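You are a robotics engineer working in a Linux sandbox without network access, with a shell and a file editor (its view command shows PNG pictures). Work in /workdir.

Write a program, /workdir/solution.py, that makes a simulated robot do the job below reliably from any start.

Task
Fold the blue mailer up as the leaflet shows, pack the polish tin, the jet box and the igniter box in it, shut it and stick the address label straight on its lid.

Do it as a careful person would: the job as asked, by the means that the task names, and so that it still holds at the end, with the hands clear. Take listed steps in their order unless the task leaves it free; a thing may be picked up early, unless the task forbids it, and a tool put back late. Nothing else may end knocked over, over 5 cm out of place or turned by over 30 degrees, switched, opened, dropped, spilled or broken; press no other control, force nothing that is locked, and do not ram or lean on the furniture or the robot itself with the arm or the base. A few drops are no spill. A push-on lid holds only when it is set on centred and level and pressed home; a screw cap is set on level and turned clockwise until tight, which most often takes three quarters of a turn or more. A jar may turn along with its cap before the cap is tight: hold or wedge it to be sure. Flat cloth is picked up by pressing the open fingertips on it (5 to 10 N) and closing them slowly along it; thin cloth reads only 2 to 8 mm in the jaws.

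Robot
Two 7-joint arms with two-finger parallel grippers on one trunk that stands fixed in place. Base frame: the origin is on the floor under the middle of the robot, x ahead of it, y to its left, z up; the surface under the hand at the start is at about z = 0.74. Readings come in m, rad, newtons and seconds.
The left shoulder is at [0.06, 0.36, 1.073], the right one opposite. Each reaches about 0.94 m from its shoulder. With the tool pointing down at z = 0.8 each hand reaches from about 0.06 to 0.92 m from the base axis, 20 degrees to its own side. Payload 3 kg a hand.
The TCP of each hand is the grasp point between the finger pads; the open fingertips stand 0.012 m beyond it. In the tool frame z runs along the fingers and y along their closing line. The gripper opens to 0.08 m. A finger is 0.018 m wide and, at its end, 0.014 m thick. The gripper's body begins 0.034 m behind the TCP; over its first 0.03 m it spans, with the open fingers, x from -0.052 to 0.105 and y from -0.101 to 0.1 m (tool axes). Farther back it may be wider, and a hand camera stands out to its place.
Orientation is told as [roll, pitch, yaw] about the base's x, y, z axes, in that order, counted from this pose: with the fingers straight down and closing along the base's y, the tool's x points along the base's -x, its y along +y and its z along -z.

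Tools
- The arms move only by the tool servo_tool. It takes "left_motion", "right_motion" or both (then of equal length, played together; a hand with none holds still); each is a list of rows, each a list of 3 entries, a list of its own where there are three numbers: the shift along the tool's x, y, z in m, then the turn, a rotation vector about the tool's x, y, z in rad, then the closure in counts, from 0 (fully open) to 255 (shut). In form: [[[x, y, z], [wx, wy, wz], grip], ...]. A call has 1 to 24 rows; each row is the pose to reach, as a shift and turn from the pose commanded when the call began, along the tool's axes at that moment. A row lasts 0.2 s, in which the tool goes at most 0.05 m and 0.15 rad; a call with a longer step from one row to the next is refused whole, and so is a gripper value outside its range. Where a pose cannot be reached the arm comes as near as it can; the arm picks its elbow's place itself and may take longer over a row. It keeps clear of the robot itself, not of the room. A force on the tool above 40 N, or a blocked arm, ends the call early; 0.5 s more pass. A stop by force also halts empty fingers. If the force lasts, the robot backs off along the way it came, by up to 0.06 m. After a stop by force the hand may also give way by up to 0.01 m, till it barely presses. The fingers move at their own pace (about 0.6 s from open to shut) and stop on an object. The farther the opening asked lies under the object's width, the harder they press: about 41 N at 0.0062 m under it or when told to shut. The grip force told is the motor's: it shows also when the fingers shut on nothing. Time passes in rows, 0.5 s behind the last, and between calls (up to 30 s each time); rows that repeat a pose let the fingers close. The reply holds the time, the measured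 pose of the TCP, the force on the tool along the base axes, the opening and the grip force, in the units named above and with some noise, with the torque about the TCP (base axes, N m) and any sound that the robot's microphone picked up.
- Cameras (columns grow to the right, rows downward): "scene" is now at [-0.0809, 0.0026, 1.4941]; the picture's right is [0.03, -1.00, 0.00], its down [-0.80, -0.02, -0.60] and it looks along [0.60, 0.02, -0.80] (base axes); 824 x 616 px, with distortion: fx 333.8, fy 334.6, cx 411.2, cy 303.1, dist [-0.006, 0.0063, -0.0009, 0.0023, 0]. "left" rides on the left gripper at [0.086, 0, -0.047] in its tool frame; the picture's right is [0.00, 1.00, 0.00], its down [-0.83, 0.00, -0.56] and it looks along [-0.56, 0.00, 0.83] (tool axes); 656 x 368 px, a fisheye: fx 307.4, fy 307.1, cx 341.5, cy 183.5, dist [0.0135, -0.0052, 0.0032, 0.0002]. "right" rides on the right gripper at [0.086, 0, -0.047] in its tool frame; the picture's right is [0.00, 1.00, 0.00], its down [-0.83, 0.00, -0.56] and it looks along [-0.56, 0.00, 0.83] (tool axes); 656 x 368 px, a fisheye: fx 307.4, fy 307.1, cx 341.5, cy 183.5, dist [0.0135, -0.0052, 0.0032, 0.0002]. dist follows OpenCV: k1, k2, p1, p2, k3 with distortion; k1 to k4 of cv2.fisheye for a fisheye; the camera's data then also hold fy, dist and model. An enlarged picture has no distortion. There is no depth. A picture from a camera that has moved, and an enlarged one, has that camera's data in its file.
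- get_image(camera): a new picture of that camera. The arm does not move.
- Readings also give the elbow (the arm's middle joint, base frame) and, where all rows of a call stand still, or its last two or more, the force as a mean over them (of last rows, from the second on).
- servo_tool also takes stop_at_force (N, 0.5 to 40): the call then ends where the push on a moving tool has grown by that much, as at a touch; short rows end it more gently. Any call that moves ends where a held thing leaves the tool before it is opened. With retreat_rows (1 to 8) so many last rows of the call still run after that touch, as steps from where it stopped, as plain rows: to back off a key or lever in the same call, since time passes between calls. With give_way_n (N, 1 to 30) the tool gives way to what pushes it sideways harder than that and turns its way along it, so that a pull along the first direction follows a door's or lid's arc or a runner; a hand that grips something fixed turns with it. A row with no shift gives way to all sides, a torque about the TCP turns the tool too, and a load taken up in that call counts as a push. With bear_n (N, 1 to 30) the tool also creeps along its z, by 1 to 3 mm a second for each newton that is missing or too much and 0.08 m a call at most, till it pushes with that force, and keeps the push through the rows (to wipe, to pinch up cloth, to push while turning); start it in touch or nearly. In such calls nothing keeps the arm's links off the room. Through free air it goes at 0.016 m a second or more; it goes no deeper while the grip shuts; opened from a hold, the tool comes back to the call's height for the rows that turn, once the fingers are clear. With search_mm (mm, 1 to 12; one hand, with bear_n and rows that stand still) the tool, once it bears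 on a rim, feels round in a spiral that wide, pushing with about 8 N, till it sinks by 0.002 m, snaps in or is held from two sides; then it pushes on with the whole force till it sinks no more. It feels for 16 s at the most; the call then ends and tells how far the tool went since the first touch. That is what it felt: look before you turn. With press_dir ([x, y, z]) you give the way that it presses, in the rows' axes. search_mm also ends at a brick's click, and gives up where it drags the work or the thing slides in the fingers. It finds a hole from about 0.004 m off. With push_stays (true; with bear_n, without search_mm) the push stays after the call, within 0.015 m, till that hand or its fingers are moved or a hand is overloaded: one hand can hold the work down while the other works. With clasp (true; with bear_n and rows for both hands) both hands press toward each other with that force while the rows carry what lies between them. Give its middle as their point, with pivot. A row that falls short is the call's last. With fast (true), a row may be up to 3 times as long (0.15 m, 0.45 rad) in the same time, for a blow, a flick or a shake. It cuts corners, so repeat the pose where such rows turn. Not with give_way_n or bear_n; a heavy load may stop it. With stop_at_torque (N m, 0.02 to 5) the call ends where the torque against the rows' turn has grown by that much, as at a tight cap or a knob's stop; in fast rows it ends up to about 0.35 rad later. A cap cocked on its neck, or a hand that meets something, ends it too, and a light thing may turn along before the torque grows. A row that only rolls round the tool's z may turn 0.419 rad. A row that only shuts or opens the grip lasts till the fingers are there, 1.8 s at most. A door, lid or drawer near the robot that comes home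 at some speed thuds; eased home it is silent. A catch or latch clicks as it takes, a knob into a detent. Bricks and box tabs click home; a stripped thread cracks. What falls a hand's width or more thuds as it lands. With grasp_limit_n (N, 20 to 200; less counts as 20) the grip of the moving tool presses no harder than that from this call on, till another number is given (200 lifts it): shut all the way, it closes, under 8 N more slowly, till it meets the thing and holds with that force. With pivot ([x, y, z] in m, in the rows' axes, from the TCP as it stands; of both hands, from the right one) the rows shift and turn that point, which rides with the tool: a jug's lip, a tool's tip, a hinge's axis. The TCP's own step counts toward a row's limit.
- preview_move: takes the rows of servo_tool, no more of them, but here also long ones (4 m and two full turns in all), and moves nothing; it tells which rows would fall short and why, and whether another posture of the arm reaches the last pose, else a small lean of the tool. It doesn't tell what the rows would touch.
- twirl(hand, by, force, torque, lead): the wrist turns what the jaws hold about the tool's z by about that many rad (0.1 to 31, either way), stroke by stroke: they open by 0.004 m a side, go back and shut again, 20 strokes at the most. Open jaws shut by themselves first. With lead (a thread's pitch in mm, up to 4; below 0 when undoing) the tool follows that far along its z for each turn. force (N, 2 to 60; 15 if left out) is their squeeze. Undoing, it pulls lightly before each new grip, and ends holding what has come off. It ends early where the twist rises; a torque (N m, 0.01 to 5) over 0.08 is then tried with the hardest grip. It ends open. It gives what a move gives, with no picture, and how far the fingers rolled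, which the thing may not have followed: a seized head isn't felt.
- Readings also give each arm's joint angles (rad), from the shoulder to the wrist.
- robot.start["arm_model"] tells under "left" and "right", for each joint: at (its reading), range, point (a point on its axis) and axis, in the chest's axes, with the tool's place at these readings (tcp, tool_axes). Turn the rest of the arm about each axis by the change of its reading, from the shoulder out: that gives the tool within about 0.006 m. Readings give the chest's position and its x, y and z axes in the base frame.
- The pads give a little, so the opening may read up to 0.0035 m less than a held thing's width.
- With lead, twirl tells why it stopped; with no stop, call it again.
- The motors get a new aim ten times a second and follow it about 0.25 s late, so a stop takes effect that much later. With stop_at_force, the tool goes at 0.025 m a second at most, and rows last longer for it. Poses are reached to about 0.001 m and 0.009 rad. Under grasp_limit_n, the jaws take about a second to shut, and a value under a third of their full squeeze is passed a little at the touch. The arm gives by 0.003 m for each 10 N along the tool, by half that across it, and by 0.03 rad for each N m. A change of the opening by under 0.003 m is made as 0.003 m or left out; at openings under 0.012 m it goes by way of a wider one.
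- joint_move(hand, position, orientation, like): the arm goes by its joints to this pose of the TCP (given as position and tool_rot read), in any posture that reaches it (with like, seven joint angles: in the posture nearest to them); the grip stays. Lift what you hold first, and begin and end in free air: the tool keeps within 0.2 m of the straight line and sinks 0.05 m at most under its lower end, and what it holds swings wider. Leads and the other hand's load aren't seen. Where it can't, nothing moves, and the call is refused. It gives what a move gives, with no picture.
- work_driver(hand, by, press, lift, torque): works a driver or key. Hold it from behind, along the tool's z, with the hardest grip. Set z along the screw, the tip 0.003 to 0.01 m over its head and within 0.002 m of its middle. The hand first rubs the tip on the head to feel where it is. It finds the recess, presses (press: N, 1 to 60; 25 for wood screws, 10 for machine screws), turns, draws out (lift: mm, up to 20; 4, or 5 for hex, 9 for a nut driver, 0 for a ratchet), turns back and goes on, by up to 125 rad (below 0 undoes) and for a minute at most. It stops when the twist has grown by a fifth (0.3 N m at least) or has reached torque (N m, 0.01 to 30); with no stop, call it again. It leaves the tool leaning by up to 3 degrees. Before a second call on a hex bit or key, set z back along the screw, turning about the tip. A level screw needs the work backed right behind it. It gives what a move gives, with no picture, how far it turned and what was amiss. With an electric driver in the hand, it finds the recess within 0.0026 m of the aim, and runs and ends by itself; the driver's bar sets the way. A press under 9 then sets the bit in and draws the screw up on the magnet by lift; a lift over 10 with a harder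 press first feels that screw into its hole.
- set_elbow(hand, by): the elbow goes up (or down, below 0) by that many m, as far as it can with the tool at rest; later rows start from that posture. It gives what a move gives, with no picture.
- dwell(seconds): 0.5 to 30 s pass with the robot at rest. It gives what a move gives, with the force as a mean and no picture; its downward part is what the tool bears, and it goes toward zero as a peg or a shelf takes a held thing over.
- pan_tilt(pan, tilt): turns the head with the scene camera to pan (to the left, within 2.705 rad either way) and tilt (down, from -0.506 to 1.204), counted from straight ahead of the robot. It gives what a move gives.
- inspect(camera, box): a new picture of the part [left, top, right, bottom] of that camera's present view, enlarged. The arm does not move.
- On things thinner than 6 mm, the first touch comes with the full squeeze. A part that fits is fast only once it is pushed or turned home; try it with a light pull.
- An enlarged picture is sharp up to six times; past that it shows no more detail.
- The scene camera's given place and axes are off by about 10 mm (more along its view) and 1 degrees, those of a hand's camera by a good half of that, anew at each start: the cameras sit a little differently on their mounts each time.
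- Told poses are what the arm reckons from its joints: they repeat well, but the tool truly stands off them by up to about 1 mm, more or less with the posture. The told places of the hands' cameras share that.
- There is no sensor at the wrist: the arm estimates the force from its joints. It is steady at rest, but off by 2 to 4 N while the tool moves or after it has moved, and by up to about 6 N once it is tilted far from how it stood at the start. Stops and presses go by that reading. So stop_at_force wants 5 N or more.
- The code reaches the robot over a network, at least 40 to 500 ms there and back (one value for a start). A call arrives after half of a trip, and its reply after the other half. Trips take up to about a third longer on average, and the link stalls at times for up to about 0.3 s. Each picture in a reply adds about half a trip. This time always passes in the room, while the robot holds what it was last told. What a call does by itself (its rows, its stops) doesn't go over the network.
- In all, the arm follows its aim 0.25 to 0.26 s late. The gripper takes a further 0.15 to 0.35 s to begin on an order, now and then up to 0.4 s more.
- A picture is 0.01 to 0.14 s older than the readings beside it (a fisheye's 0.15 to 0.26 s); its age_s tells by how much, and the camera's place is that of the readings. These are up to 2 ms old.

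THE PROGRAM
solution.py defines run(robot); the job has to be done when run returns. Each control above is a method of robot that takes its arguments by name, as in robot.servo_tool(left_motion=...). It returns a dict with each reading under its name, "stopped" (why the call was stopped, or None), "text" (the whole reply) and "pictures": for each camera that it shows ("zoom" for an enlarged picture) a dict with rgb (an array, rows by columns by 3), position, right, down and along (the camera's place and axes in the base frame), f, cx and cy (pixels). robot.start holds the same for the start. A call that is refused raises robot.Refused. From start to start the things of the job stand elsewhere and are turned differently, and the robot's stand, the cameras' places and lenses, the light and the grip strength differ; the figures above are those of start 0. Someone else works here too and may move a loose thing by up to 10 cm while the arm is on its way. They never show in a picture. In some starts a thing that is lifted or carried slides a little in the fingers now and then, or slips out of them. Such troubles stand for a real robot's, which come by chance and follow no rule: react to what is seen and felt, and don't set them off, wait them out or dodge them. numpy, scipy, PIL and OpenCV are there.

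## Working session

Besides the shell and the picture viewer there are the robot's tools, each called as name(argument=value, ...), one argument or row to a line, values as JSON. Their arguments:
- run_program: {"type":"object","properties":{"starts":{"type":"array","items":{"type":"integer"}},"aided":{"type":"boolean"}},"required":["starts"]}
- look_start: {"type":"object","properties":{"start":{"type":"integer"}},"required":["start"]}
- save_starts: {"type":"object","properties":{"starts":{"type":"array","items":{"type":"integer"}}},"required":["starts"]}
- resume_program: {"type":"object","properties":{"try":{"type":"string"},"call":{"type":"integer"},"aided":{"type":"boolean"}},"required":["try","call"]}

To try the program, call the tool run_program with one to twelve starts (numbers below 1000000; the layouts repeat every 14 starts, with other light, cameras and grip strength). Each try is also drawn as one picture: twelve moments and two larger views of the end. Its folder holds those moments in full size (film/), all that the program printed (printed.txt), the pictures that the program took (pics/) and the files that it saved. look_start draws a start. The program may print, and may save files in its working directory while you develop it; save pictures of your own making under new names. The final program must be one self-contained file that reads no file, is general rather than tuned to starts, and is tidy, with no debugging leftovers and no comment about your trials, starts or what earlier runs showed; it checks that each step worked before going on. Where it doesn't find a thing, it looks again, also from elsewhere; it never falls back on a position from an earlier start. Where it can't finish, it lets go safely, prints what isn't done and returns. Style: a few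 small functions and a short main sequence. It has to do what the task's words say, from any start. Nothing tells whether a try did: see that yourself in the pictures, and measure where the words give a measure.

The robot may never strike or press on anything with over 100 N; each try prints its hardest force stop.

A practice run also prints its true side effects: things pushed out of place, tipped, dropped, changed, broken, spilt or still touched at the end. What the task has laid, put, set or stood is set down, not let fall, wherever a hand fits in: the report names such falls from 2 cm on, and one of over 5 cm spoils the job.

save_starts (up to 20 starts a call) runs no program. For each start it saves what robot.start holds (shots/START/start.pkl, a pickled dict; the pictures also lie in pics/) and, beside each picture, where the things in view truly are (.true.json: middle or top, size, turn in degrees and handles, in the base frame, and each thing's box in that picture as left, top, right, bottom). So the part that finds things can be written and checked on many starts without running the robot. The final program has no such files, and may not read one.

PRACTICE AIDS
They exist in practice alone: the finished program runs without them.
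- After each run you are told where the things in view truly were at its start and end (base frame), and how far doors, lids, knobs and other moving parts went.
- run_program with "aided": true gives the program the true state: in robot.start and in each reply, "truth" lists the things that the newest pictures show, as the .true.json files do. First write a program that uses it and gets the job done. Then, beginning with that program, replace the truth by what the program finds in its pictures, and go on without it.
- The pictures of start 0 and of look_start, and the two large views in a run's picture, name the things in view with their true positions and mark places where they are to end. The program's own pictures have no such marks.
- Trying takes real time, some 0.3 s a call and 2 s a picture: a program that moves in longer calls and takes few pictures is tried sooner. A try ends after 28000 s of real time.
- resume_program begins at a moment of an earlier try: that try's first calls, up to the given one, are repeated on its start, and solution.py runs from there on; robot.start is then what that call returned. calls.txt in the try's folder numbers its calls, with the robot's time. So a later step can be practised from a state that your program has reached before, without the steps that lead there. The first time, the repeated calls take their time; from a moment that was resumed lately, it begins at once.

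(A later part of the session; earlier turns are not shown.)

```bash
cd /workdir; cat dev/fold.py; cat dev/m.py; cat dev/dbg.py
```

```text
def lowest(R, gap=0):
    """The point of the fingertips that meets a level surface first, in tool axes."""
    dip = np.round(R[2, :2], 2)
    return np.array([-9 * np.sign(dip[0]), -(gap / 2 + 14) * np.sign(dip[1]), 12])
def home(g, h):
    g.move(h, (np.array([450., h * 300, 1040]), aim(-h * 20)))
def rise(g, h, z=1010):
    p, R = g.goal[h]
    if p[2] < z: g.move(h, (np.array([p[0], p[1], z]), R))
def hold(g, M, h, u, v, R, force=18, gap=80, over=90):
    tip = lowest(R, gap)
    g.move(h, M.pose((u, v, over), R, tip), M.pose((u, v, 12), R, tip), gap=gap)
    g.move(h, M.pose((u, v, 3), R, tip), step=3)
    g.bear(h, force, [0, 0, -1], push_stays=True); show(g, M, 'hold', h)
def tip_at(g, M, h, point): return M.into(g.measured(h)[0] + g.measured(h)[1] @ point)
def swing(hinge, out, radius, angle): return np.array([*(np.array(hinge) + np.array(out) * radius * cosd(angle)), radius * sind(angle)])
def trace(g, M, h, path, hinge, out, point, split=99, spots=[(110, -70, 60)]):
    for i in range(0, len(path), split):
        g.move(h, *path[i:i + split]); t = tip_at(g, M, h, point); x = (t[:2] - hinge) @ out; a = np.degrees(np.arctan2(t[2], x)); F = g.read(h, 'force') @ M.axes; f = F[:2] @ out
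        tag = '  at %.0f r %.1f N %.1f P %.1f Fv %.1f' % (a, np.hypot(x, t[2]), f * cosd(a) + F[2] * sind(a), f * sind(a) - F[2] * cosd(a), F[:2] @ [-out[1], out[0]])
        angles(g, M, tag, spots) if split < 99 else print(tag)
def lift_edge(g, M, h, hinge, out, length, R, point, squeeze, top, pace=3):
    """Push a fingertip against the edge of a flat panel and swing the panel up by friction."""
    outside = swing(hinge, out, length + 7, 0)
    g.move(h, M.pose(outside + [0, 0, 10], R, point)); g.move(h, M.pose(outside + [0, 0, 4], R, point))
    fix = outside + [0, 0, 4] - tip_at(g, M, h, point)
    at = lambda p: M.pose(p + fix, R, point)
    g.move(h, at(outside + [0, 0, 1.3]))
    g.move(h, at(swing(hinge, out, length - 1.6 * squeeze, 0) + [0, 0, 1.3]), step=1); show(g, M, 'in', h)
    found = (tip_at(g, M, h, point)[:2] - hinge) @ out - length; print('edge found at', found)
    hinge = hinge + found * np.array(out)
    g.move(h, at(swing(hinge, out, length - squeeze, 0) + [0, 0, -3]), step=1.5); show(g, M, 'down', h)
    angles, a = [], 0
    while a < top: angles.append(a); a += np.degrees(min(pace + a / 2, 3 * pace) / length)
    trace(g, M, h, [at(swing(hinge, out, length - squeeze, a) + [0, 0, min(a, 10) * .15]) for a in angles + [top]], hinge, out, point)
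def look(g, M, tag, spots=((-70, 0, 20), (110, 0, 60))):
    T = angles(g, M, tag, spots)
    return truth_frame(T.values()) if 'blue mailer' in T else M
def raise_front(g, M, A):
    B, v = -A, A * 30
    R, pt = aim(-90 * A), np.array([0, A * 14, 12])
    g.move(A, M.pose((-133, v, 120), R, pt), M.pose((-133, v, 12), R, pt), gap=0)
    hold(g, M, B, 55, B * 80, aim(-90 * B, -22), force=20); expect(FW=None)
    lift_edge(g, M, A, np.array([-61.5, v]), (-1, 0), 62.5, R, pt, 4.2, 72)
    g.move(A, M.pose((-125, v, 60), R, pt), step=10); expect(FW=35)
def pinch_front(g, M, h, v, rest=34):
    """Take the leaning front wall between half open jaws, set it upright and grip it."""
    R, edge = aim(-90 * h), swing((-61.5, v), (-1, 0), 62.5, rest)
    start = edge + [8, 0, -12]; expect(FW=None)
    g.move(h, M.pose(start + [0, 0, 45], R), M.pose(start + [0, 0, 45], R), gap=40)
    g.move(h, M.pose(start, R), M.pose(start + [11, 0, 0], R), M.pose((-76, v, 38), aim(-90 * h, -10)), M.pose((-61.5, v, 42), aim(-90 * h, -20)), step=8)
    g.jaws(h, 0); show(g, M, 'pinched')
def crease_back(g, M, A):
    B, v = -A, A * 66
    pinch_front(g, M, A, v)
    g.let_off(B, [0, 0, 20]); g.move(B, M.pose((60, B * 150, 140), aim(-90 * B, -22)), M.pose((110, B * 150, 140), aim(-180 * B, -24)), gap=0)
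    hold(g, M, B, 85, B * 66, aim(-180 * B, -24), force=18, gap=0, over=60)
    R = aim(-90 * A, -20); point = R.T @ [0, 0, -40.5] + [0, 0, 12]
    def base_at(a): return M.pose(swing((61.5, v), (-1, 0), 123, a) + [0, 0, 1.5], turn('y', a / 5) @ R, point)
    g.move(A, *[base_at(k) for k in [*range(4, 85, 5), *range(76, 34, -8)]])
    g.let_off(B, M.axes @ [10, 0, 28]); g.move(B, M.pose((130, B * 270, 130), aim(-180 * B)))
    g.move(A, *[base_at(k) for k in range(30, -1, -6)]); expect(BW=30)
    M = slide(g, M, A, Frame(M.origin + [max(450 - M.origin[0], 0), 30 * (M.origin[1] < -100), 0], M.yaw))
    g.move(A, M.pose((-66, v, 40), R), gap=40); g.move(A, M.pose((-95, v, 32), aim(-90 * A)), M.pose((-100, v, 100), aim(-90 * A)), step=15); expect(FW=48)
    return M
def slide(g, M, h, N):
    p, R = g.goal[h]; relocate(N)
    g.move(h, (N.out(M.into(p)), N.axes @ M.axes.T @ R), step=15)
    return N
def hold_flap(g, M, h):
    g.move(h, M.pose((-20, h * 215, 130), aim(-90 * h)), gap=50)
    hold(g, M, h, -20, h * 190, aim(-90 * h), force=18, gap=50, over=50)
def overfold_back(g, M, A, rest=30):
    B, v = -A, A * 104
    hold_flap(g, M, B); expect(BW=None, FW=None)
    R, hinge = aim(-90 * A), np.array([61.5, v])
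    at = lambda r, a, up, roll=0: M.pose(swing(hinge, (1, 0), r, a), turn('y', roll) @ R, (0, -A * 14, 12 - up))
    g.move(A, M.pose((0, A * 150, 170), R), M.pose((240, v, 150), R), at(192, rest, 12), gap=0)
    g.move(A, at(173, rest, 12), step=6); show(g, M, 'in')
    path = [at(174, a, np.interp(a, [rest, 80], [12, 9])) for a in range(rest + 5, 90, 6)] + [at(163, a, 0, np.interp(a, [100, 150], [0, 12])) for a in range(95, 152, 7)]
    trace(g, M, A, path, hinge, (1, 0), (0, -A * 14, 12), 7, [(0, 0, 60)])
    for u, z in ((-38, 50), (5, 18), (5, 12)):
        g.move(A, M.pose((u, A * 70, z), turn('y', 12) @ R, (0, -A * 14, 12)), step=10); show(g, M, z); look(g, M, '  ', [(0, -A * 40, 30)])
    g.move(A, M.pose((30, A * 70, 50), turn('y', 12) @ R), M.pose((185, A * 90, 140), R), step=15); g.move(A, M.pose((185, A * 220, 150), R), M.pose((40, A * 220, 150), R)); expect(BW=88, FW=46)
def sweep(hinge, start, sense, reach, angle, R, finger, half):
    """Where a fingertip stands that holds an upright flap at this angle."""
    along = turn('z', sense * angle) @ [*start, 0]; push = sense * np.cross([0, 0, 1], along)
    return np.array(hinge) + reach * along - push * (1.5 + np.abs(push @ R[:, :2]) @ half), R, finger
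def back_ear(g, M, h):
    side = NAME[h][0].upper(); expect(**{side + 'BE': None})
    def at(a, d=(0, 0, 0)):
        gap = np.interp(a, [40, 90], [80, 46]); R = aim(-h * np.interp(a, [0, 80], [70, 0]), np.interp(a, [0, 120], [-22, -14]))
        p, R, f = sweep((61.5, h * 95, 26), (0, h), h, np.interp(a, [0, 90, 140], [48, 44, 36]), a, R, (0, h * (gap / 2 + 7), 12), (9, 7))
        return (*M.pose(p + d, R, f), gap)
    g.move(h, at(-8, (0, h * 45, 90)), at(-8, (0, h * 35, 40)), at(-8, (0, h * 12, 8)))
    for path in ([at(a) for a in range(-8, 91, 12)], [at(a) for a in range(100, 171, 10)], [at(170, (10, 0, 0))], [at(170, (20, 0, 0))]):
        g.move(h, *path, step=12); show(g, M, 'back ear'); look(g, M, '  ', [(40, h * 80, 40)])
    g.move(h, at(150, (0, 0, 5)), at(130, (-3, 0, 15)), at(130, (-15, 0, 70)), step=15); expect(**{side + 'BE': 88})
    g.move(h, M.pose((-20, h * 170, 140), aim(0)))
def front_ear(g, M, h):
    side = NAME[h][0].upper(); expect(**{side + 'FE': None})
    def at(a, d=(0, 0, 0)):
        p, R, f = sweep((-61.5, h * 95, 30), (0, h), -h, 37, a, aim(0, 0, -h * np.interp(a, [90, 150], [0, 10])), (0, 0, 12), (9, 14))
        return M.pose(p + d, R, f)
    g.move(h, at(-15, (0, h * 30, 110)), at(-15, (0, 0, 50)), gap=0)
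    g.move(h, *[at(a) for a in range(-15, 176, 10)], step=12); show(g, M, 'front ear'); look(g, M, '  ', [(-40, h * 80, 40)])
    g.move(h, at(150, (0, 0, 5)), at(130, (0, 0, 12)), at(130, (0, 0, 70)), step=15); expect(**{side + 'FE': 88})
def leave(g, h): g.let_off(h, [0, 0, 20]); g.shift(h, [0, 0, 110])
def back_ears(g, M, A):
    back_ear(g, M, A); leave(g, -A); hold_flap(g, M, A); back_ear(g, M, -A); leave(g, A)
def take_front(g, M):
    g.move(RIGHT, M.pose((-60, -170, 150), aim(90)), M.pose((-90, -74, 130), aim(90)), gap=50)
    R = aim(90, -20); expect(FW=None)
    g.move(RIGHT, M.pose((-88, -74, 42), aim(90, -10))); g.jaws(RIGHT, 0); look(g, M, 'pinched'); g.move(RIGHT, M.pose((-61.5, -74, 42), R), step=10); expect(FW=90)
FROM, TO = 2, 6
def run(robot):
    g = Rig(robot); M = truth_frame(robot.start.get('truth') or robot.get_image(camera='scene')['truth']); A = LEFT if M.origin[1] < -30 else RIGHT
    stages = [lambda: (home(g, RIGHT), home(g, LEFT)), lambda: raise_front(g, M, A), lambda: crease_back(g, M, A), lambda: overfold_back(g, M, A), lambda: back_ears(g, M, A), lambda: take_front(g, M), lambda: front_ear(g, M, LEFT)]
    for i, stage in enumerate(stages[:TO + 1]):
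        if i >= FROM or 'DRY' in globals(): print('== stage', i, 'at t', g.last['t']); stage(); M = look(g, M, 'after')
def project(pic, P):
    d = np.array(P, float) / 1000 - pic['position']
    x, y, z = d @ pic['right'], d @ pic['down'], d @ pic['along']
    if pic.get('model') == 'fisheye':
        r = np.hypot(x, y) + 1e-12; t = np.arctan2(r, z); k = pic['dist']
        t = t * (1 + k[0] * t**2 + k[1] * t**4 + k[2] * t**6 + k[3] * t**8); a, b = x / r * t, y / r * t
    else:
        a, b = x / z, y / z
        if pic.get('model') == 'radial':
            k = pic['dist']; q = a * a + b * b; g = 1 + k[0] * q + k[1] * q * q + k[4] * q**3
            a, b = a * g + 2 * k[2] * a * b + k[3] * (q + 2 * a * a), b * g + k[2] * (q + 2 * b * b) + 2 * k[3] * a * b
    return np.stack([pic['f'] * a + pic['cx'], pic.get('fy', pic['f']) * b + pic['cy']], -1)
_sc = {}
def truth_frame(tr):
    m = [t for t in tr if t['name'] == 'blue mailer'][0]
    return Frame([m['centre'][0] * 1000, m['centre'][1] * 1000, 740], m['yaw'] + 90)
def report(tag, r):
    out = []
    for t in r.get('truth') or []:
        if 'moves' in t and abs(t['now']) > .7: out.append('%s=%.0f' % (''.join(w[0] for w in t['name'].split()[2:]).upper() if len(t['name'].split()) > 3 else 'lid', t['now']))
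        elif t['name'] == 'blue mailer': out.insert(0, '%s y%.0f t%.0f' % (t['centre'], t['yaw'] + 90, t['tilt']))
    print(tag, ' '.join(out))
def peek(g, M, tag, at=(0, 0, 30), half=230):
    if 'p' not in _sc: _sc['p'] = g.robot.start.get('pictures', {}).get('scene') or g.robot.get_image(camera='scene')['pictures']['scene']
    pic = _sc['p']; P = M.out(at); c = project(pic, P); w = half * pic['f'] / np.linalg.norm(P - np.array(pic['position']) * 1000)
    r = g.robot.inspect(camera='scene', box=[int(c[0] - w), int(c[1] - .75 * w), int(c[0] + w), int(c[1] + .75 * w)]); report(tag, r); return r
def show(g, M, tag, *hands, mean=False):
    if mean: g.last = g.robot.dwell(seconds=.5)
    print(tag, *['%s F%s e%s o%.1f' % (NAME[h][0], np.round(g.read(h, 'force') @ M.axes, 1), np.round((g.measured(h)[0] - g.goal[h][0]) @ M.axes, 1), g.read(h, 'opening') * 1000) for h in hands or NAME])
def angles(g, M, tag, spots=((0, 0, 30), (180, 60, 40))):
    if 'p' not in _sc: _sc['p'] = g.robot.start.get('pictures', {}).get('scene') or g.robot.get_image(camera='scene')['pictures']['scene']
    T = {}
    for at in spots:
        c = project(_sc['p'], M.out(at)); r = g.robot.inspect(camera='scene', box=[int(c[0] - 48), int(c[1] - 36), int(c[0] + 48), int(c[1] + 36)])
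        T.update({t['name']: t for t in r['truth']})
    short = lambda n: ''.join(w[0] for w in n.split()[2:]).upper() if len(n.split()) > 3 else 'lid'
    m = T.get('blue mailer')
    print(tag, '%s y%.0f t%.0f' % (M.into(np.array(m['centre']) * 1000).round(), m['yaw'] + 90 - M.yaw, m['tilt']) if m else '', *['%s=%.1f' % (short(n), t['now']) for n, t in sorted(T.items()) if 'moves' in t and abs(t['now']) > .5])
    return T
_expect = {}
def expect(**a): _expect.update(a)
def relocate(N): _expect['frame'] = N
```

```bash
cd /workdir; cat dev/dry.py; cat dev/ik.py; cat dev/chk.py; cat dev/geo.py
```

```text
"""Kinematic dry run of solution.py on saved starts: python3 dev/dry.py [layouts] ; reports tight spots by source line."""
import sys, io, contextlib, inspect as insp
sys.path.insert(0, '/workdir/dev')
exec(open('/workdir/dev/chk.py').read())
from multiprocessing import Pool
KIDS = {'FW': ['LFE', 'RFE'], 'BW': ['LBE', 'RBE', 'lid'], 'lid': ['TF', 'LLW', 'RLW'], 'LOW': ['LWT'], 'LWT': ['LIW'], 'ROW': ['RWT'], 'RWT': ['RIW']}
def hidden(A):
    out = [n for n, a in A.items() if a is None]
    for n in out: out += KIDS.get(n, [])
    return out
class Fake:
    Refused = RuntimeError
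    def __init__(s, k, env):
        s.k, s.env = k, env; st, T = load(k); s.T = list(T.values()); s.start = dict(st, truth=s.T); s.M, s.arms, _ = layout(k)
        s.q = {h: s.arms[h].q0.copy() for h in NAME}; s.cmd = {h: Rig(s).goal[h] for h in NAME}; s.gap = {h: 80 for h in NAME}; s.bad = {}; s.done = dict(s.cmd); s.rows = 0; s.calls = 0; s.trace = []; s.props = {}
        for n in ('polish tin', 'jet box', 'igniter box', 'address label'):
            t = T[n]; c = s.M.into(np.array(t['centre']) * 1000); X = turn('z', t['yaw'] - s.M.yaw); a, b = np.array(t['size'][:2]) * 500
            s.props[n] = (geo.ring(27, (-8.5, 8.5)) if 'tin' in n else geo.box((-a, a), (-b, b), (-.3, .3) if 'label' in n else (-8.5, 8.5))) @ X.T + c
        s.props['feeder'] = geo.box((-60, 60), (-13, 105), (-75, 0)) @ X.T + c
    def reply(s):
        r = dict(s.start, text='head pan')
        for h, n in NAME.items():
            p, R = s.cmd[h]; r[n + '_position'] = list(p / 1000); r[n + '_tool_rot'] = list(Rot.from_matrix(R @ DOWN).as_euler('xyz')); r[n + '_opening'] = s.gap[h] / 1000; r[n + '_joint angles'] = list(s.q[h])
        r['pictures'] = dict(s.start['pictures'], zoom=s.start['pictures']['scene']); return r
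    def flag(s, kind, value, note=''):
        if (s.where, kind) not in s.bad or value < s.bad[s.where, kind][0]: s.bad[s.where, kind] = (value, note)
    def servo_tool(s, left_motion=None, right_motion=None, **o):
        F = [f for f in insp.stack(0) if f.filename == 'sol' and not isinstance(f.frame.f_locals.get('s', f.frame.f_locals.get('self')), s.env['Rig'])]
        s.where = '>'.join(f'{f.function}:{f.lineno}' for f in F[::-1][1:][-3:]) or f'run:{F[0].lineno}'
        N = s.env['_expect'].pop('frame', None)
        if N:
            s.props = {n: N.into(s.M.out(v)) for n, v in s.props.items()}; s.M = N
            s.T[:] = [dict(t, centre=list(N.origin / 1000), yaw=N.yaw - 90) if t['name'] == 'blue mailer' else t for t in s.T]
        rows = {h: m for h, m in ((LEFT, left_motion), (RIGHT, right_motion)) if m}; base = dict(s.cmd); n = len(next(iter(rows.values()))); s.calls += 1; s.rows += n
        for i in range(n):
            moved = False
            for h, m in rows.items():
                p0, R0 = base[h]; s.cmd[h] = p, R = p0 + R0 @ m[i][0] * 1000, R0 @ Rot.from_rotvec(m[i][1]).as_matrix(); s.gap[h] = 80 * (1 - m[i][2] / 255)
                if np.linalg.norm(p - s.done[h][0]) + 300 * np.linalg.norm(R - s.done[h][1]) > (14 if i < n - 1 else 1):
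                    s.q[h], e, mg = s.arms[h].ik(p / 1000, R, s.q[h], 12); s.done[h] = p, R; moved = True
                    if e > 1e-3: s.flag(NAME[h][0] + ' UNREACH', -round(e * 1000), f'j{mg.argmin() + 1}')
                    elif mg.min() < .25: s.flag(NAME[h][0] + ' joint', round(mg.min(), 2), f'j{mg.argmin() + 1}')
            if not moved: continue
            C = {h: caps(s.arms[h], s.q[h]) for h in NAME}
            d = min((round(seg(*a[:2], *b[:2]) - a[2] - b[2]), n1 + '/' + n2) for n1, a in C[LEFT].items() for n2, b in C[RIGHT].items())
            if d[0] < 22: s.flag('arms', *d)
            H = {h: geo.place(geo.hand_parts(s.gap[h]), s.M.into(s.cmd[h][0]), s.M.axes.T @ s.cmd[h][1]) for h in NAME}
            if d[0] < 70:
                for dd, a, b in geo.clear(H[LEFT], H[RIGHT], 8):
                    if b != 'table': s.flag('hands', round(dd), a + '/' + b)
            A = s.env['_expect']; S = {n: v for n, v in geo.solids({k: v or 0 for k, v in A.items()}).items() if n not in hidden(A)}
            S.update({n: v for n, v in s.props.items() if n not in hidden(A)})
            for h in rows:
                if s.cmd[h][0][2] < 1150:
                    for dd, a, b in geo.clear({n: v for n, v in H[h].items() if n[:3] != 'pad'}, S, 3): s.flag(f'{NAME[h][0]} {a}/{b}', round(dd))
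        if s.k == SHOW[0]: s.trace.append((s.where, {h: geo.place(geo.hand_parts(s.gap[h]), s.M.into(s.cmd[h][0]), s.M.axes.T @ s.cmd[h][1]) for h in NAME}, {k: v or 0 for k, v in s.env['_expect'].items()}))
        return s.reply()
    def __getattr__(s, name): return lambda **o: s.reply()
SHOW = [0]
def one(k):
    env = {'DRY': True}; exec(compile(open('/workdir/solution.py').read(), 'sol', 'exec'), env); f = Fake(k, env)
    with contextlib.redirect_stdout(io.StringIO()): env['run'](f)
    return f.bad, f.calls, f.rows
if __name__ == '__main__':
    ks = [int(a) for a in sys.argv[1:]] or [0, 1, 4, 8, 10, 11, 13]
    with Pool(2) as P: res = P.map(one, ks)
    agg = {}
    for k, (bad, c, r) in zip(ks, res):
        for key, (v, note) in bad.items(): agg.setdefault(key, []).append((v, k, note))
    for (where, kind), L in agg.items():
        L.sort(); print(where, kind, L[0][0], L[0][2], 'in', ','.join(str(k) for _, k, _ in L))
    print('calls, rows', res[0][1:])
import numpy as np, pickle, json, glob
from scipy.spatial.transform import Rotation as Rot
def load(k):
    s = pickle.load(open(f'/workdir/shots/{k}/start.pkl', 'rb'))
    T = {t['name']: t for t in json.load(open(glob.glob(f'/workdir/shots/{k}/**/*scene*.true.json', recursive=True)[0]))['things']}
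    return s, T
def rod(a, t):
    K = np.array([[0, -a[2], a[1]], [a[2], 0, -a[0]], [-a[1], a[0], 0]]); return np.eye(3) + np.sin(t) * K + (1 - np.cos(t)) * K @ K
class Arm:
    def __init__(s, start, h):
        m = start['arm_model'][h]; c = np.array(start['chest position'])
        s.q0 = np.array(m['at']); s.lim = np.array(m['range']); s.P = np.array(m['point']) + c; s.A = np.array(m['axis']); s.A /= np.linalg.norm(s.A, axis=1)[:, None]
        s.tcp = np.array(m['tcp']) + c; s.R = Rot.from_matrix(np.array(m['tool_axes']).T).as_matrix()
    def fk(s, q):
        R = np.eye(3); t = np.zeros(3); P = []; A = []
        for i in range(7):
            P.append(R @ s.P[i] + t); A.append(R @ s.A[i]); Ri = rod(s.A[i], q[i] - s.q0[i]); t = R @ (s.P[i] - Ri @ s.P[i]) + t; R = R @ Ri
        return R @ s.tcp + t, R @ s.R, np.array(P), np.array(A)
    def ik(s, p, R, q, n=60):
        q = q.copy(); mid = s.lim.mean(1); half = np.diff(s.lim)[:, 0] / 2
        for it in range(n):
            x, Q, P, A = s.fk(q); e = np.r_[p - x, .3 * Rot.from_matrix(R @ Q.T).as_rotvec()]
            if np.linalg.norm(e) < 1e-4 and it > 3: break
            J = np.vstack([np.cross(A, x - P).T, .3 * A.T]); Ji = J.T @ np.linalg.inv(J @ J.T + 1e-4 * np.eye(6))
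            g = -.15 * ((q - mid) / half) ** 5; g[2] -= .02 * q[2]
            d = Ji @ e + (np.eye(7) - np.linalg.pinv(J) @ J) @ g; q = np.clip(q + d * min(1, .25 / (abs(d).max() + 1e-9)), s.lim[:, 0], s.lim[:, 1])
        return q, np.linalg.norm(e), (half - abs(q - mid))
"""Local checks: reach, arm-arm clearance, hand vs card."""
import sys; sys.path.insert(0, '/workdir/dev')
from ik import *
import geo
exec(open('/workdir/dev/core.py').read()); exec(open('/workdir/dev/dbg.py').read())
def seg(a, b, c, d):
    s = np.linspace(0, 1, 14)[:, None]; P, Q = a + (b - a) * s, c + (d - c) * s
    return np.linalg.norm(P[:, None] - Q[None], axis=2).min()
def caps(arm, q):
    x, R, P, A = arm.fk(q); x = x * 1000; P = P * 1000; z, y = R[:, 2], R[:, 1]
    A[4] *= np.sign(A[4] @ (P[5] - P[3])); A[5] *= np.sign(arm.A[5] @ np.cross([0, 0, 1], arm.P[6] - arm.P[5])) * -np.sign(arm.P[0][1])
    return {'hand': (x - 68 * z - 72 * y, x - 68 * z + 72 * y, 33), 'l7': (x - 130 * z, x - 240 * z, 47), 'l6': (x - 207 * z, P[5], 48), 'w': (P[5] - 20 * A[5], P[5] + 65 * A[5], 48),
            'fore': (P[5] + 55 * A[5], P[5] - 190 * A[4] + 40 * A[5], 40), 'fore2': (P[5] - 200 * A[4], P[3], 62)}
_L = {}
def layout(k):
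    if k not in _L:
        s, T = load(k); _L[k] = (truth_frame(T.values()), {h: Arm(s, NAME[h]) for h in NAME}, T)
    return _L[k]
def seed(arm, h, p, R):
    q = arm.q0.copy(); d = p[:2] - arm.P[0][:2]; az = np.arctan2(d[1], d[0]); yaw = np.degrees(np.arctan2(-R[1, 0], -R[0, 0]))
    mid = arm.lim[6].mean(); j7 = (-h * (az - np.radians(yaw)) - mid + np.pi) % (2 * np.pi) - np.pi + mid
    return np.array([-h * az, .2, 0, 2.0, 0, 1.0, np.clip(j7, *arm.lim[6])])
def check(tag, poses, angles=None, gaps={}, layouts=(0, 4, 8, 10, 13, 1), limit=5, skip=()):
    """poses: hand -> (tip uvh, R, point)"""
    worst = (9, None); near = (999,); bad = []
    for k in layouts:
        M, arms, _ = layout(k); C = {}
        for h, w in poses.items():
            p, R = M.pose(*w); q, e, m = arms[h].ik(p / 1000, R, seed(arms[h], h, p / 1000, R)); C[h] = caps(arms[h], q)
            if e > 5e-4: bad.append(f'{NAME[h][0]}{k}')
            elif m.min() < worst[0]: worst = (round(m.min(), 2), f'{NAME[h][0]}{k}j{m.argmin() + 1}')
        if len(C) == 2: near = min(near, min((round(seg(*a[:2], *b[:2]) - a[2] - b[2]), k, n, m) for n, a in C[LEFT].items() for m, b in C[RIGHT].items()))
    F = Frame([0, 0, 0], 0); H = {h: geo.place(geo.hand_parts(gaps.get(h, 0)), *F.pose(*w)) for h, w in poses.items()}; hits = []
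    if angles is not None:
        S = geo.solids(angles)
        for h in H: hits += [(NAME[h][0], float(d), a, b) for d, a, b in geo.clear(H[h], S, limit, skip) if not (a[:3] == 'pad' and abs(d) < .3)]
    if len(H) == 2: hits += [('lr', float(d), a, b) for d, a, b in geo.clear(H[LEFT], H[RIGHT], limit) if b != 'table']
    print(tag, 'UNREACH ' + ','.join(bad) if bad else '', 'margin %s %s' % worst, near if len(near) > 1 else '', ' '.join('%s:%s/%s=%.0f' % (h, a, b, d) for h, d, a, b in hits))
    return H
def picture(scenes, views=((0, 35), (90, 5), (0, 89.9)), size=330):
    rows = [np.hstack([geo.draw([(geo.solids(A), (90, 140, 220))] + [(G, (235, 235, 225) if h == LEFT else (240, 200, 170)) for h, G in H.items()], v, size) for v in views]) for H, A in scenes]
    cv2.imwrite('/workdir/a.png', np.vstack(rows)[..., ::-1])
_C = {}
def solve(k, h, w):
    key = (k, h, tuple(np.round(w[0], 1)), w[1].round(3).tobytes(), tuple(w[2]) if len(w) > 2 else None)
    if key not in _C:
        M, arms, _ = layout(k); p, R = M.pose(*w); q, e, m = arms[h].ik(p / 1000, R, seed(arms[h], h, p / 1000, R), 30)
        _C[key] = (caps(arms[h], q), m.min() if e < 5e-4 else -1, m.argmin() + 1, q)
    return _C[key]
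def score(poses, layouts):
    mm, dd = 9, 999
    for k in layouts:
        S = {h: solve(k, h, w) for h, w in poses.items()}; mm = min(mm, *[s[1] for s in S.values()])
        if len(S) == 2: dd = min(dd, min(seg(*a[:2], *b[:2]) - a[2] - b[2] for a in S[LEFT][0].values() for b in S[RIGHT][0].values()))
    return round(mm, 2), round(dd)
"""Local geometry model: hand, arm, mailer; distances and drawing (mm, mailer frame)."""
import numpy as np, cv2, pickle, itertools
from scipy.spatial.transform import Rotation as Rot
from scipy.spatial import ConvexHull
def box(x, y, z): return np.array(list(itertools.product(x, y, z)), float)
def ring(r, z, n=12, c=(0, 0)): return np.array([[c[0] + r * np.cos(a), c[1] + r * np.sin(a), k] for a in np.arange(n) * 2 * np.pi / n for k in z])
def hand_parts(o):
    P = {}
    for s, n in ((1, '+'), (-1, '-')):
        y = lambda a, b: (s * (o / 2 + a), s * (o / 2 + b))
        P['pad' + n] = box((-9, 9), y(0, 14), (-8, 12))
        P['shank' + n] = np.vstack([box((-9, 9), y(8, 15), (-8,)), box((-10.5, 10.5), y(12, 26), (-26, -36))])
    P['body'] = np.vstack([box((-18, 18), (-94, 94), (-34,)), box((-20, 20), (-101, 101), (-42,)), box((-30, 30), (-92, 92), (-88, -100)), box((-20, 20), (-100, 100), (-100,))])
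    P['block'] = box((-53, -30), (-16, 16), (-50, -90))
    c, a, d = np.array([86, 0, -47.]), np.array([-.56, 0, .83]), np.array([-.83, 0, -.56])
    P['cam'] = np.array([c + i * a + j * d + [0, k, 0] for i in (-28, -2) for j in (-12, 12) for k in (-12, 12)])
    P['stalk'] = np.vstack([box((28,), (-6, 6), (-98, -86)), box((90,), (-6, 6), (-74, -62))])
    P['wrist'] = ring(45, (-112, -200))
    P['knob'] = box((-28, 24), (-88, -30), (-110, -160))
    P['plug'] = box((-12, 12), (40, 100), (-100, -135))
    return P
def pan(pts): return np.array(pts, float)
EAR = [(0, -28.5), (4, -29.5), (53, -29.5), (56, -26.5), (56, 15), (32, 27), (0, 28.5)]
def panels(A):
    """A: angles in degrees by name. Returns name -> (origin, axes, 2D polygon (t away from the hinge, w along it))."""
    g = lambda n: np.radians(A.get(n, 0)); out = {}
    def child(par, at, d, ang, name, poly):
        o, X = par; e = X @ np.array([d[0], d[1], 0.]); n = X[:, 2]; w = np.cross(n, e)
        Y = np.column_stack([e * np.cos(ang) + n * np.sin(ang), w, n * np.cos(ang) - e * np.sin(ang)])
        f = (o + X @ np.array([at[0], at[1], 0.]), Y); out[name] = (*f, pan(poly)); return f
    rect = lambda t, w: [(0, -w), (t, -w), (t, w), (0, w)]
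    base = (np.array([0, 0, 1.5]), np.eye(3)); out['base'] = (*base, pan([(-61.5, -98), (61.5, -98), (61.5, 98), (-61.5, 98)]))
    fw = child(base, (-61.5, 0), (-1, 0), g('FW'), 'FW', rect(62.5, 96.5)); bw = child(base, (61.5, 0), (1, 0), g('BW'), 'BW', rect(63, 96.5))
    lid = child(bw, (63, 0), (1, 0), g('lid'), 'lid', rect(119.6, 88.5))
    child(lid, (119.6, 0), (1, 0), g('TF'), 'TF', [(0, -83), (40, -83), (51, -76), (56, -62), (56, 62), (51, 76), (40, 83), (0, 83)])
    for s, n in ((1, 'L'), (-1, 'R')):
        child(fw, (32.2, -s * 95), (0, -s), g(n + 'FE'), n + 'FE', [(t, s * w) for t, w in EAR])
        child(bw, (32.2, s * 95), (0, s), g(n + 'BE'), n + 'BE', [(t, -s * w) for t, w in EAR])
        child(lid, (0, s * 87), (0, s), g(n + 'LW'), n + 'LW', [(t, -s * w) for t, w in [(0, 3), (10, 4), (20, 10), (37, 28), (53, 54), (53, 96), (0, 115)]])
        ow = child(base, (0, s * 98.3), (0, s), g(n + 'OW'), n + 'OW', rect(63.1, 63.5))
        wt = child(ow, (63.1, 0), (1, 0), g(n + 'WT'), n + 'WT', rect(6.8, 59.5))
        child(wt, (6.8, 0), (1, 0), g(n + 'IW'), n + 'IW', [(0, -59.5), (62, -57), (65, -45), (65, 45), (62, 57), (0, 59.5)])
    return out
def solids(A): return {n: np.array([o + X @ [t, w, k] for t, w in P for k in (-1.5, 1.5)]) for n, (o, X, P) in panels(A).items()}
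def place(parts, p, R): return {n: v @ R.T + p for n, v in parts.items()}
_dirs = np.random.default_rng(0).normal(size=(150, 3)); _dirs /= np.linalg.norm(_dirs, axis=1)[:, None]
def dist(a, b):
    """signed distance of two convex point sets"""
    ca, cb = a.mean(0), b.mean(0); D = (a[:, None] - b[None]).reshape(-1, 3)
    lo = (D @ _dirs.T).min(0).max()
    if lo > 25: return lo
    return ConvexHull(D, qhull_options='QJ').equations[:, 3].max()
def clear(H, S, limit=6, skip=()):
    r = []
    for n, a in H.items():
        if a[:, 2].min() < limit and not n.startswith('pad'): r.append((round(a[:, 2].min(), 1), n, 'table'))
        for m, b in S.items():
            if (n[:3], m) in skip: continue
            d = dist(a, b)
            if d < limit: r.append((round(d, 1), n, m))
    return sorted(r)
def draw(groups, view, size=420, span=520, centre=(0, 0, 90)):
    az, el = np.radians(view); f = np.array([np.cos(el) * np.cos(az), np.cos(el) * np.sin(az), -np.sin(el)]); r = np.array([np.sin(az), -np.cos(az), 0]); dn = np.cross(f, r)
    im = np.full((size, size, 3), 255, np.uint8); Z = np.full((size, size), 1e9); yy, xx = np.mgrid[:size, :size]
    for G, col in groups:
        for v in G.values():
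            q = (v - centre) @ np.column_stack([r, dn, f]) * size / span + [size / 2, size / 2, 0]; h = ConvexHull(q, qhull_options='QJ')
            for s, e in zip(h.simplices, h.equations):
                if e[2] > -1e-3: continue
                m = np.zeros((size, size), np.uint8); cv2.fillConvexPoly(m, np.round(q[s, :2]).astype(np.int32), 1); m = m > 0
                z = np.clip(-(e[0] * xx[m] + e[1] * yy[m] + e[3]) / e[2], q[s, 2].min(), q[s, 2].max()); k = z < Z[m]
                idx = (yy[m][k], xx[m][k]); Z[idx] = z[k]; im[idx] = np.array(col) * (.62 + .38 * (e[:3] @ [-.35, -.6, -.72]))
    return im
```

View /workdir/start0/pics/000_scene.png

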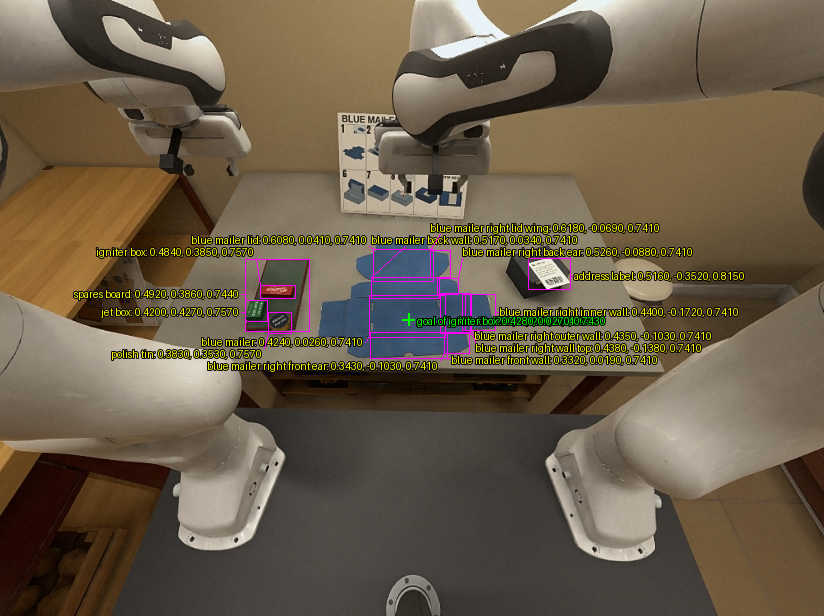

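```bash
cd /workdir; cat runs/050_start0/calls.txt | cut -c1-110 | head -40; sed -i 's/^FROM, TO = .*/FROM, TO = 2, 3/' dev/m.py; ./mk dev/fold.py dev/m.py; time python3 dev/dry.py 0 8 13
```

```text
1 2.2 s servo_tool
2 3.7 s servo_tool
3 6.9 s servo_tool
4 9.7 s servo_tool
5 10.8 s servo_tool
6 13.0 s servo_tool
7 13.7 s servo_tool
8 14.5 s servo_tool
9 15.2 s servo_tool
10 18.6 s servo_tool
11 19.8 s servo_tool
12 22.7 s servo_tool
13 24.3 s servo_tool
14 24.3 s get_image
15 24.5 s inspect
16 24.6 s inspect
17 25.8 s servo_tool
18 28.9 s servo_tool
19 30.8 s servo_tool
20 30.9 s inspect
21 31.0 s inspect
22 31.8 s servo_tool
23 35.6 s servo_tool
24 37.1 s servo_tool
25 38.3 s servo_tool
26 40.5 s servo_tool
27 41.8 s servo_tool
28 41.9 s inspect
29 43.3 s servo_tool
30 43.3 s inspect
31 44.8 s servo_tool
32 44.8 s inspect
33 46.2 s servo_tool
34 46.3 s inspect
35 48.1 s servo_tool
36 48.8 s servo_tool
37 50.8 s servo_tool
38 52.6 s servo_tool
39 54.6 s servo_tool
40 56.8 s servo_tool
<lambda>:219>raise_front:143 r joint 0.24 j4 in 0
<lambda>:219>overfold_back:176>hold_flap:172 l joint 0.22 j4 in 0
overfold_back:176>hold_flap:173>hold:113 l joint 0.23 j4 in 0
<lambda>:219>raise_front:144>hold:113 r joint 0.21 j4 in 8
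<lambda>:219>crease_back:157 r joint 0.23 j4 in 8
<lambda>:219>overfold_back:176>hold_flap:172 r joint 0.2 j4 in 8
overfold_back:176>hold_flap:173>hold:113 r joint 0.2 j4 in 8
calls, rows (42, 285)
real	0m4.002s
user	0m5.954s
sys	0m0.102s
```

resume_program(
  try="050_start0",
  call=13,
  aided=true,
)

```text
start 0: the program ran to its end; ended at 83 s after 40 calls; force stops 2, the hardest at 54 N; side effects: kit box left inner is still touched; picture: runs/051_start0/film.png
truly, at the start (base frame, m): blue mailer middle [0.424, 0.026, 0.741], turned -85.0 degrees; polish tin middle [0.383, 0.353, 0.757], turned -48.0 degrees; blue mailer inside top [0.428, 0.027, 0.743], turned -85.0 degrees; jet box middle [0.42, 0.427, 0.757], turned 4.0 degrees; igniter box middle [0.484, 0.385, 0.757], turned -91.0 degrees; address label middle [0.516, -0.352, 0.815], turned -70.0 degrees; spares board middle [0.492, 0.386, 0.744], turned -87.0 degrees; blue mailer back wall middle [0.517, 0.034, 0.741], turned to -0.0 degrees (shut 90.0, open 0.0); blue mailer right back ear middle [0.526, -0.088, 0.741], turned to 0.0 degrees (shut 90.0, open 0.0); blue mailer right outer wall middle [0.435, -0.103, 0.741], turned to 0.0 degrees (shut 90.0, open 0.0); blue mailer right wall top middle [0.438, -0.138, 0.741], turned to 0.0 degrees (shut 90.0, open 0.0); blue mailer right lid wing middle [0.618, -0.069, 0.741], turned to 0.0 degrees (shut 90.0, open 0.0); blue mailer lid middle [0.608, 0.041, 0.741], turned to -0.0 degrees (shut 90.0, open 0.0); blue mailer right inner wall middle [0.44, -0.172, 0.741], turned to 0.0 degrees (shut 90.0, open 0.0); blue mailer front wall middle [0.332, 0.019, 0.741], turned to 0.0 degrees (shut 90.0, open 0.0); blue mailer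 right front ear middle [0.343, -0.103, 0.741], turned to -0.0 degrees (shut 90.0, open 0.0)
truly, at the end (base frame, m): blue mailer middle [0.509, 0.034, 0.742], turned -73.0 degrees; polish tin middle [0.383, 0.353, 0.757], turned -48.0 degrees; blue mailer inside top [0.513, 0.035, 0.743], turned -73.0 degrees; jet box middle [0.42, 0.427, 0.757], turned 4.0 degrees; igniter box middle [0.484, 0.385, 0.757], turned -91.0 degrees; address label middle [0.516, -0.352, 0.815], turned -70.0 degrees; blue mailer left inner wall middle [0.451, 0.225, 0.741], turned to 0.0 degrees (shut 90.0, open 0.0); blue mailer left wall top middle [0.461, 0.192, 0.741], turned to -0.0 degrees (shut 90.0, open 0.0); blue mailer left outer wall middle [0.471, 0.159, 0.742], turned to -0.0 degrees (shut 90.0, open 0.0); blue mailer left front ear middle [0.387, 0.125, 0.75], turned to 0.5 degrees (shut 90.0, open 0.0); blue mailer left back ear middle [0.538, 0.171, 0.771], turned to -7.0 degrees (shut 90.0, open 0.0); blue mailer right lid wing middle [0.584, -0.058, 0.861], turned to 1.4 degrees (shut 90.0, open 0.0); blue mailer left lid wing middle [0.521, 0.154, 0.862], turned to -4.1 degrees (shut 90.0, open 0.0); blue mailer right inner wall middle [0.568, -0.156, 0.742], turned to -0.0 degrees (shut 90.0, open 0.0); blue mailer right wall top middle [0.558, -0.123, 0.742], turned to -0.1 degrees (shut 90.0, open 0.0); blue mailer right front ear middle [0.459, -0.109, 0.75], turned to 0.2 degrees (shut 90.0, open 0.0)
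truly, parts that move: blue mailer back wall turns from 90 (shut) to 0 (open) degrees: -0 at the start, -0 to 35.8 on the way, 28.8 at the end; blue mailer right back ear turns from 90 (shut) to 0 (open) degrees: 0 at the start, -21.9 to 0 on the way, -7 at the end; blue mailer right outer wall turns from 90 (shut) to 0 (open) degrees: 0 at the start, 0 to 0.8 on the way, 0.8 at the end; blue mailer right wall top turns from 90 (shut) to 0 (open) degrees: 0 at the start, -0.1 to 0 on the way, -0.1 at the end; blue mailer right lid wing turns from 90 (shut) to 0 (open) degrees: 0 at the start, -0.3 to 9.7 on the way, 1.4 at the end; blue mailer lid turns from 90 (shut) to 0 (open) degrees: -0 at the start, -0.3 to 51 on the way, 25.4 at the end; blue mailer right inner wall turns from 90 (shut) to 0 (open) degrees: 0 at the start, 0 to 0 on the way, -0 at the end; blue mailer front wall turns from 90 (shut) to 0 (open) degrees: 0 at the start, 0 to 89.3 on the way, 49.7 at the end
== stage 2 at t 24.3
pinched l F[ 1.  -1.4 20.8] e[0. 0. 0.] o79.8 r F[ 0.8  3.  -0.2] e[-0.4  0.5  0.1] o2.9
hold l F[-7.1  2.4 16.9] e[0. 0. 0.] o0.0
after [31. -3.  1.] y1 t0 FW=49.7
== stage 3 at t 53.3
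hold l F[-5.5  2.8 20.3] e[0. 0. 0.] o49.3
in l F[-4.6  2.1 17.3] e[ 0.1 -0.1  0. ] o49.3 r F[ 4.6 -1.5  2.7] e[ 0.2 -2.4  1.6] o0.0
  at 70 r 166.0 N 3.9 P 3.7 Fv -2.0 [-1.  0.  2.] y0 t0 lid=2.6 RLW=8.7 TF=-12.8
  at 116 r 166.0 N 8.1 P 4.2 Fv -5.9 [-2.  0.  1.] y0 t0 lid=2.3 RLW=9.4 TF=-73.4
  at 151 r 164.8 N 1.1 P 5.4 Fv 1.6 [-2.  0.  3.] y0 t1 LBE=-2.1 LIW=1.5 LLW=-15.4 LOW=-3.1 LWT=0.9 lid=23.1 RLW=2.1 ROW=0.8
50 l F[-3.6  2.4 17.6] e[ 0.6 -0.3  0.3] o49.5 r F[-4.5 -3.   8.9] e[-1.3 -1.4  3. ] o0.0
   [0. 0. 1.] y0 t0 LBE=-7.0 LLW=-4.1 lid=32.0 RBE=-7.0 RLW=1.4 ROW=0.8
STOPPED stopped in row 6 (right hand): the force on the tool passed its limit at 41 N (the readings are from after the stop); the commanded pose is now the me
18 l F[ 1.7 -1.   0.2] e[0. 0. 0.] o49.5 r F[-1.8 -0.3 12.2] e[0. 0. 0.] o9.5
   [38.  6.  2.] y9 t0 LLW=-4.1 lid=50.2 RBE=-16.8 RLW=1.4 ROW=0.8
STOPPED stopped in row 3 (right hand): the force on the tool passed its limit at 54 N (the readings are from after the stop); the commanded pose is now the me
12 l F[0.5 0.9 2.2] e[0. 0. 0.] o49.4 r F[-1.5 -1.  12.1] e[0. 0. 0.] o0.0
   [40.  7.  1.] y9 t0 LLW=-4.1 lid=48.4 RBE=-21.9 RLW=1.4 ROW=0.8
after [51.  3.  2.] y11 t0 LBE=-7.0 LLW=-4.1 RLW=1.4
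```

```bash
cd /workdir; ls runs/051_start0/pics | head -40; ./mont last 'pics/*zoom.png' 3 420 0,2,3,4,5,6,7,8,9
```

```text
038_scene.json
038_scene.png
039_zoom.json
039_zoom.png
040_zoom.json
040_zoom.png
050_zoom.json
050_zoom.png
053_zoom.json
053_zoom.png
055_zoom.json
055_zoom.png
057_zoom.json
057_zoom.png
060_zoom.json
060_zoom.png
062_zoom.json
062_zoom.png
066_zoom.json
066_zoom.png
067_zoom.json
067_zoom.png
runs/051_start0 9 (1260, 936)
```

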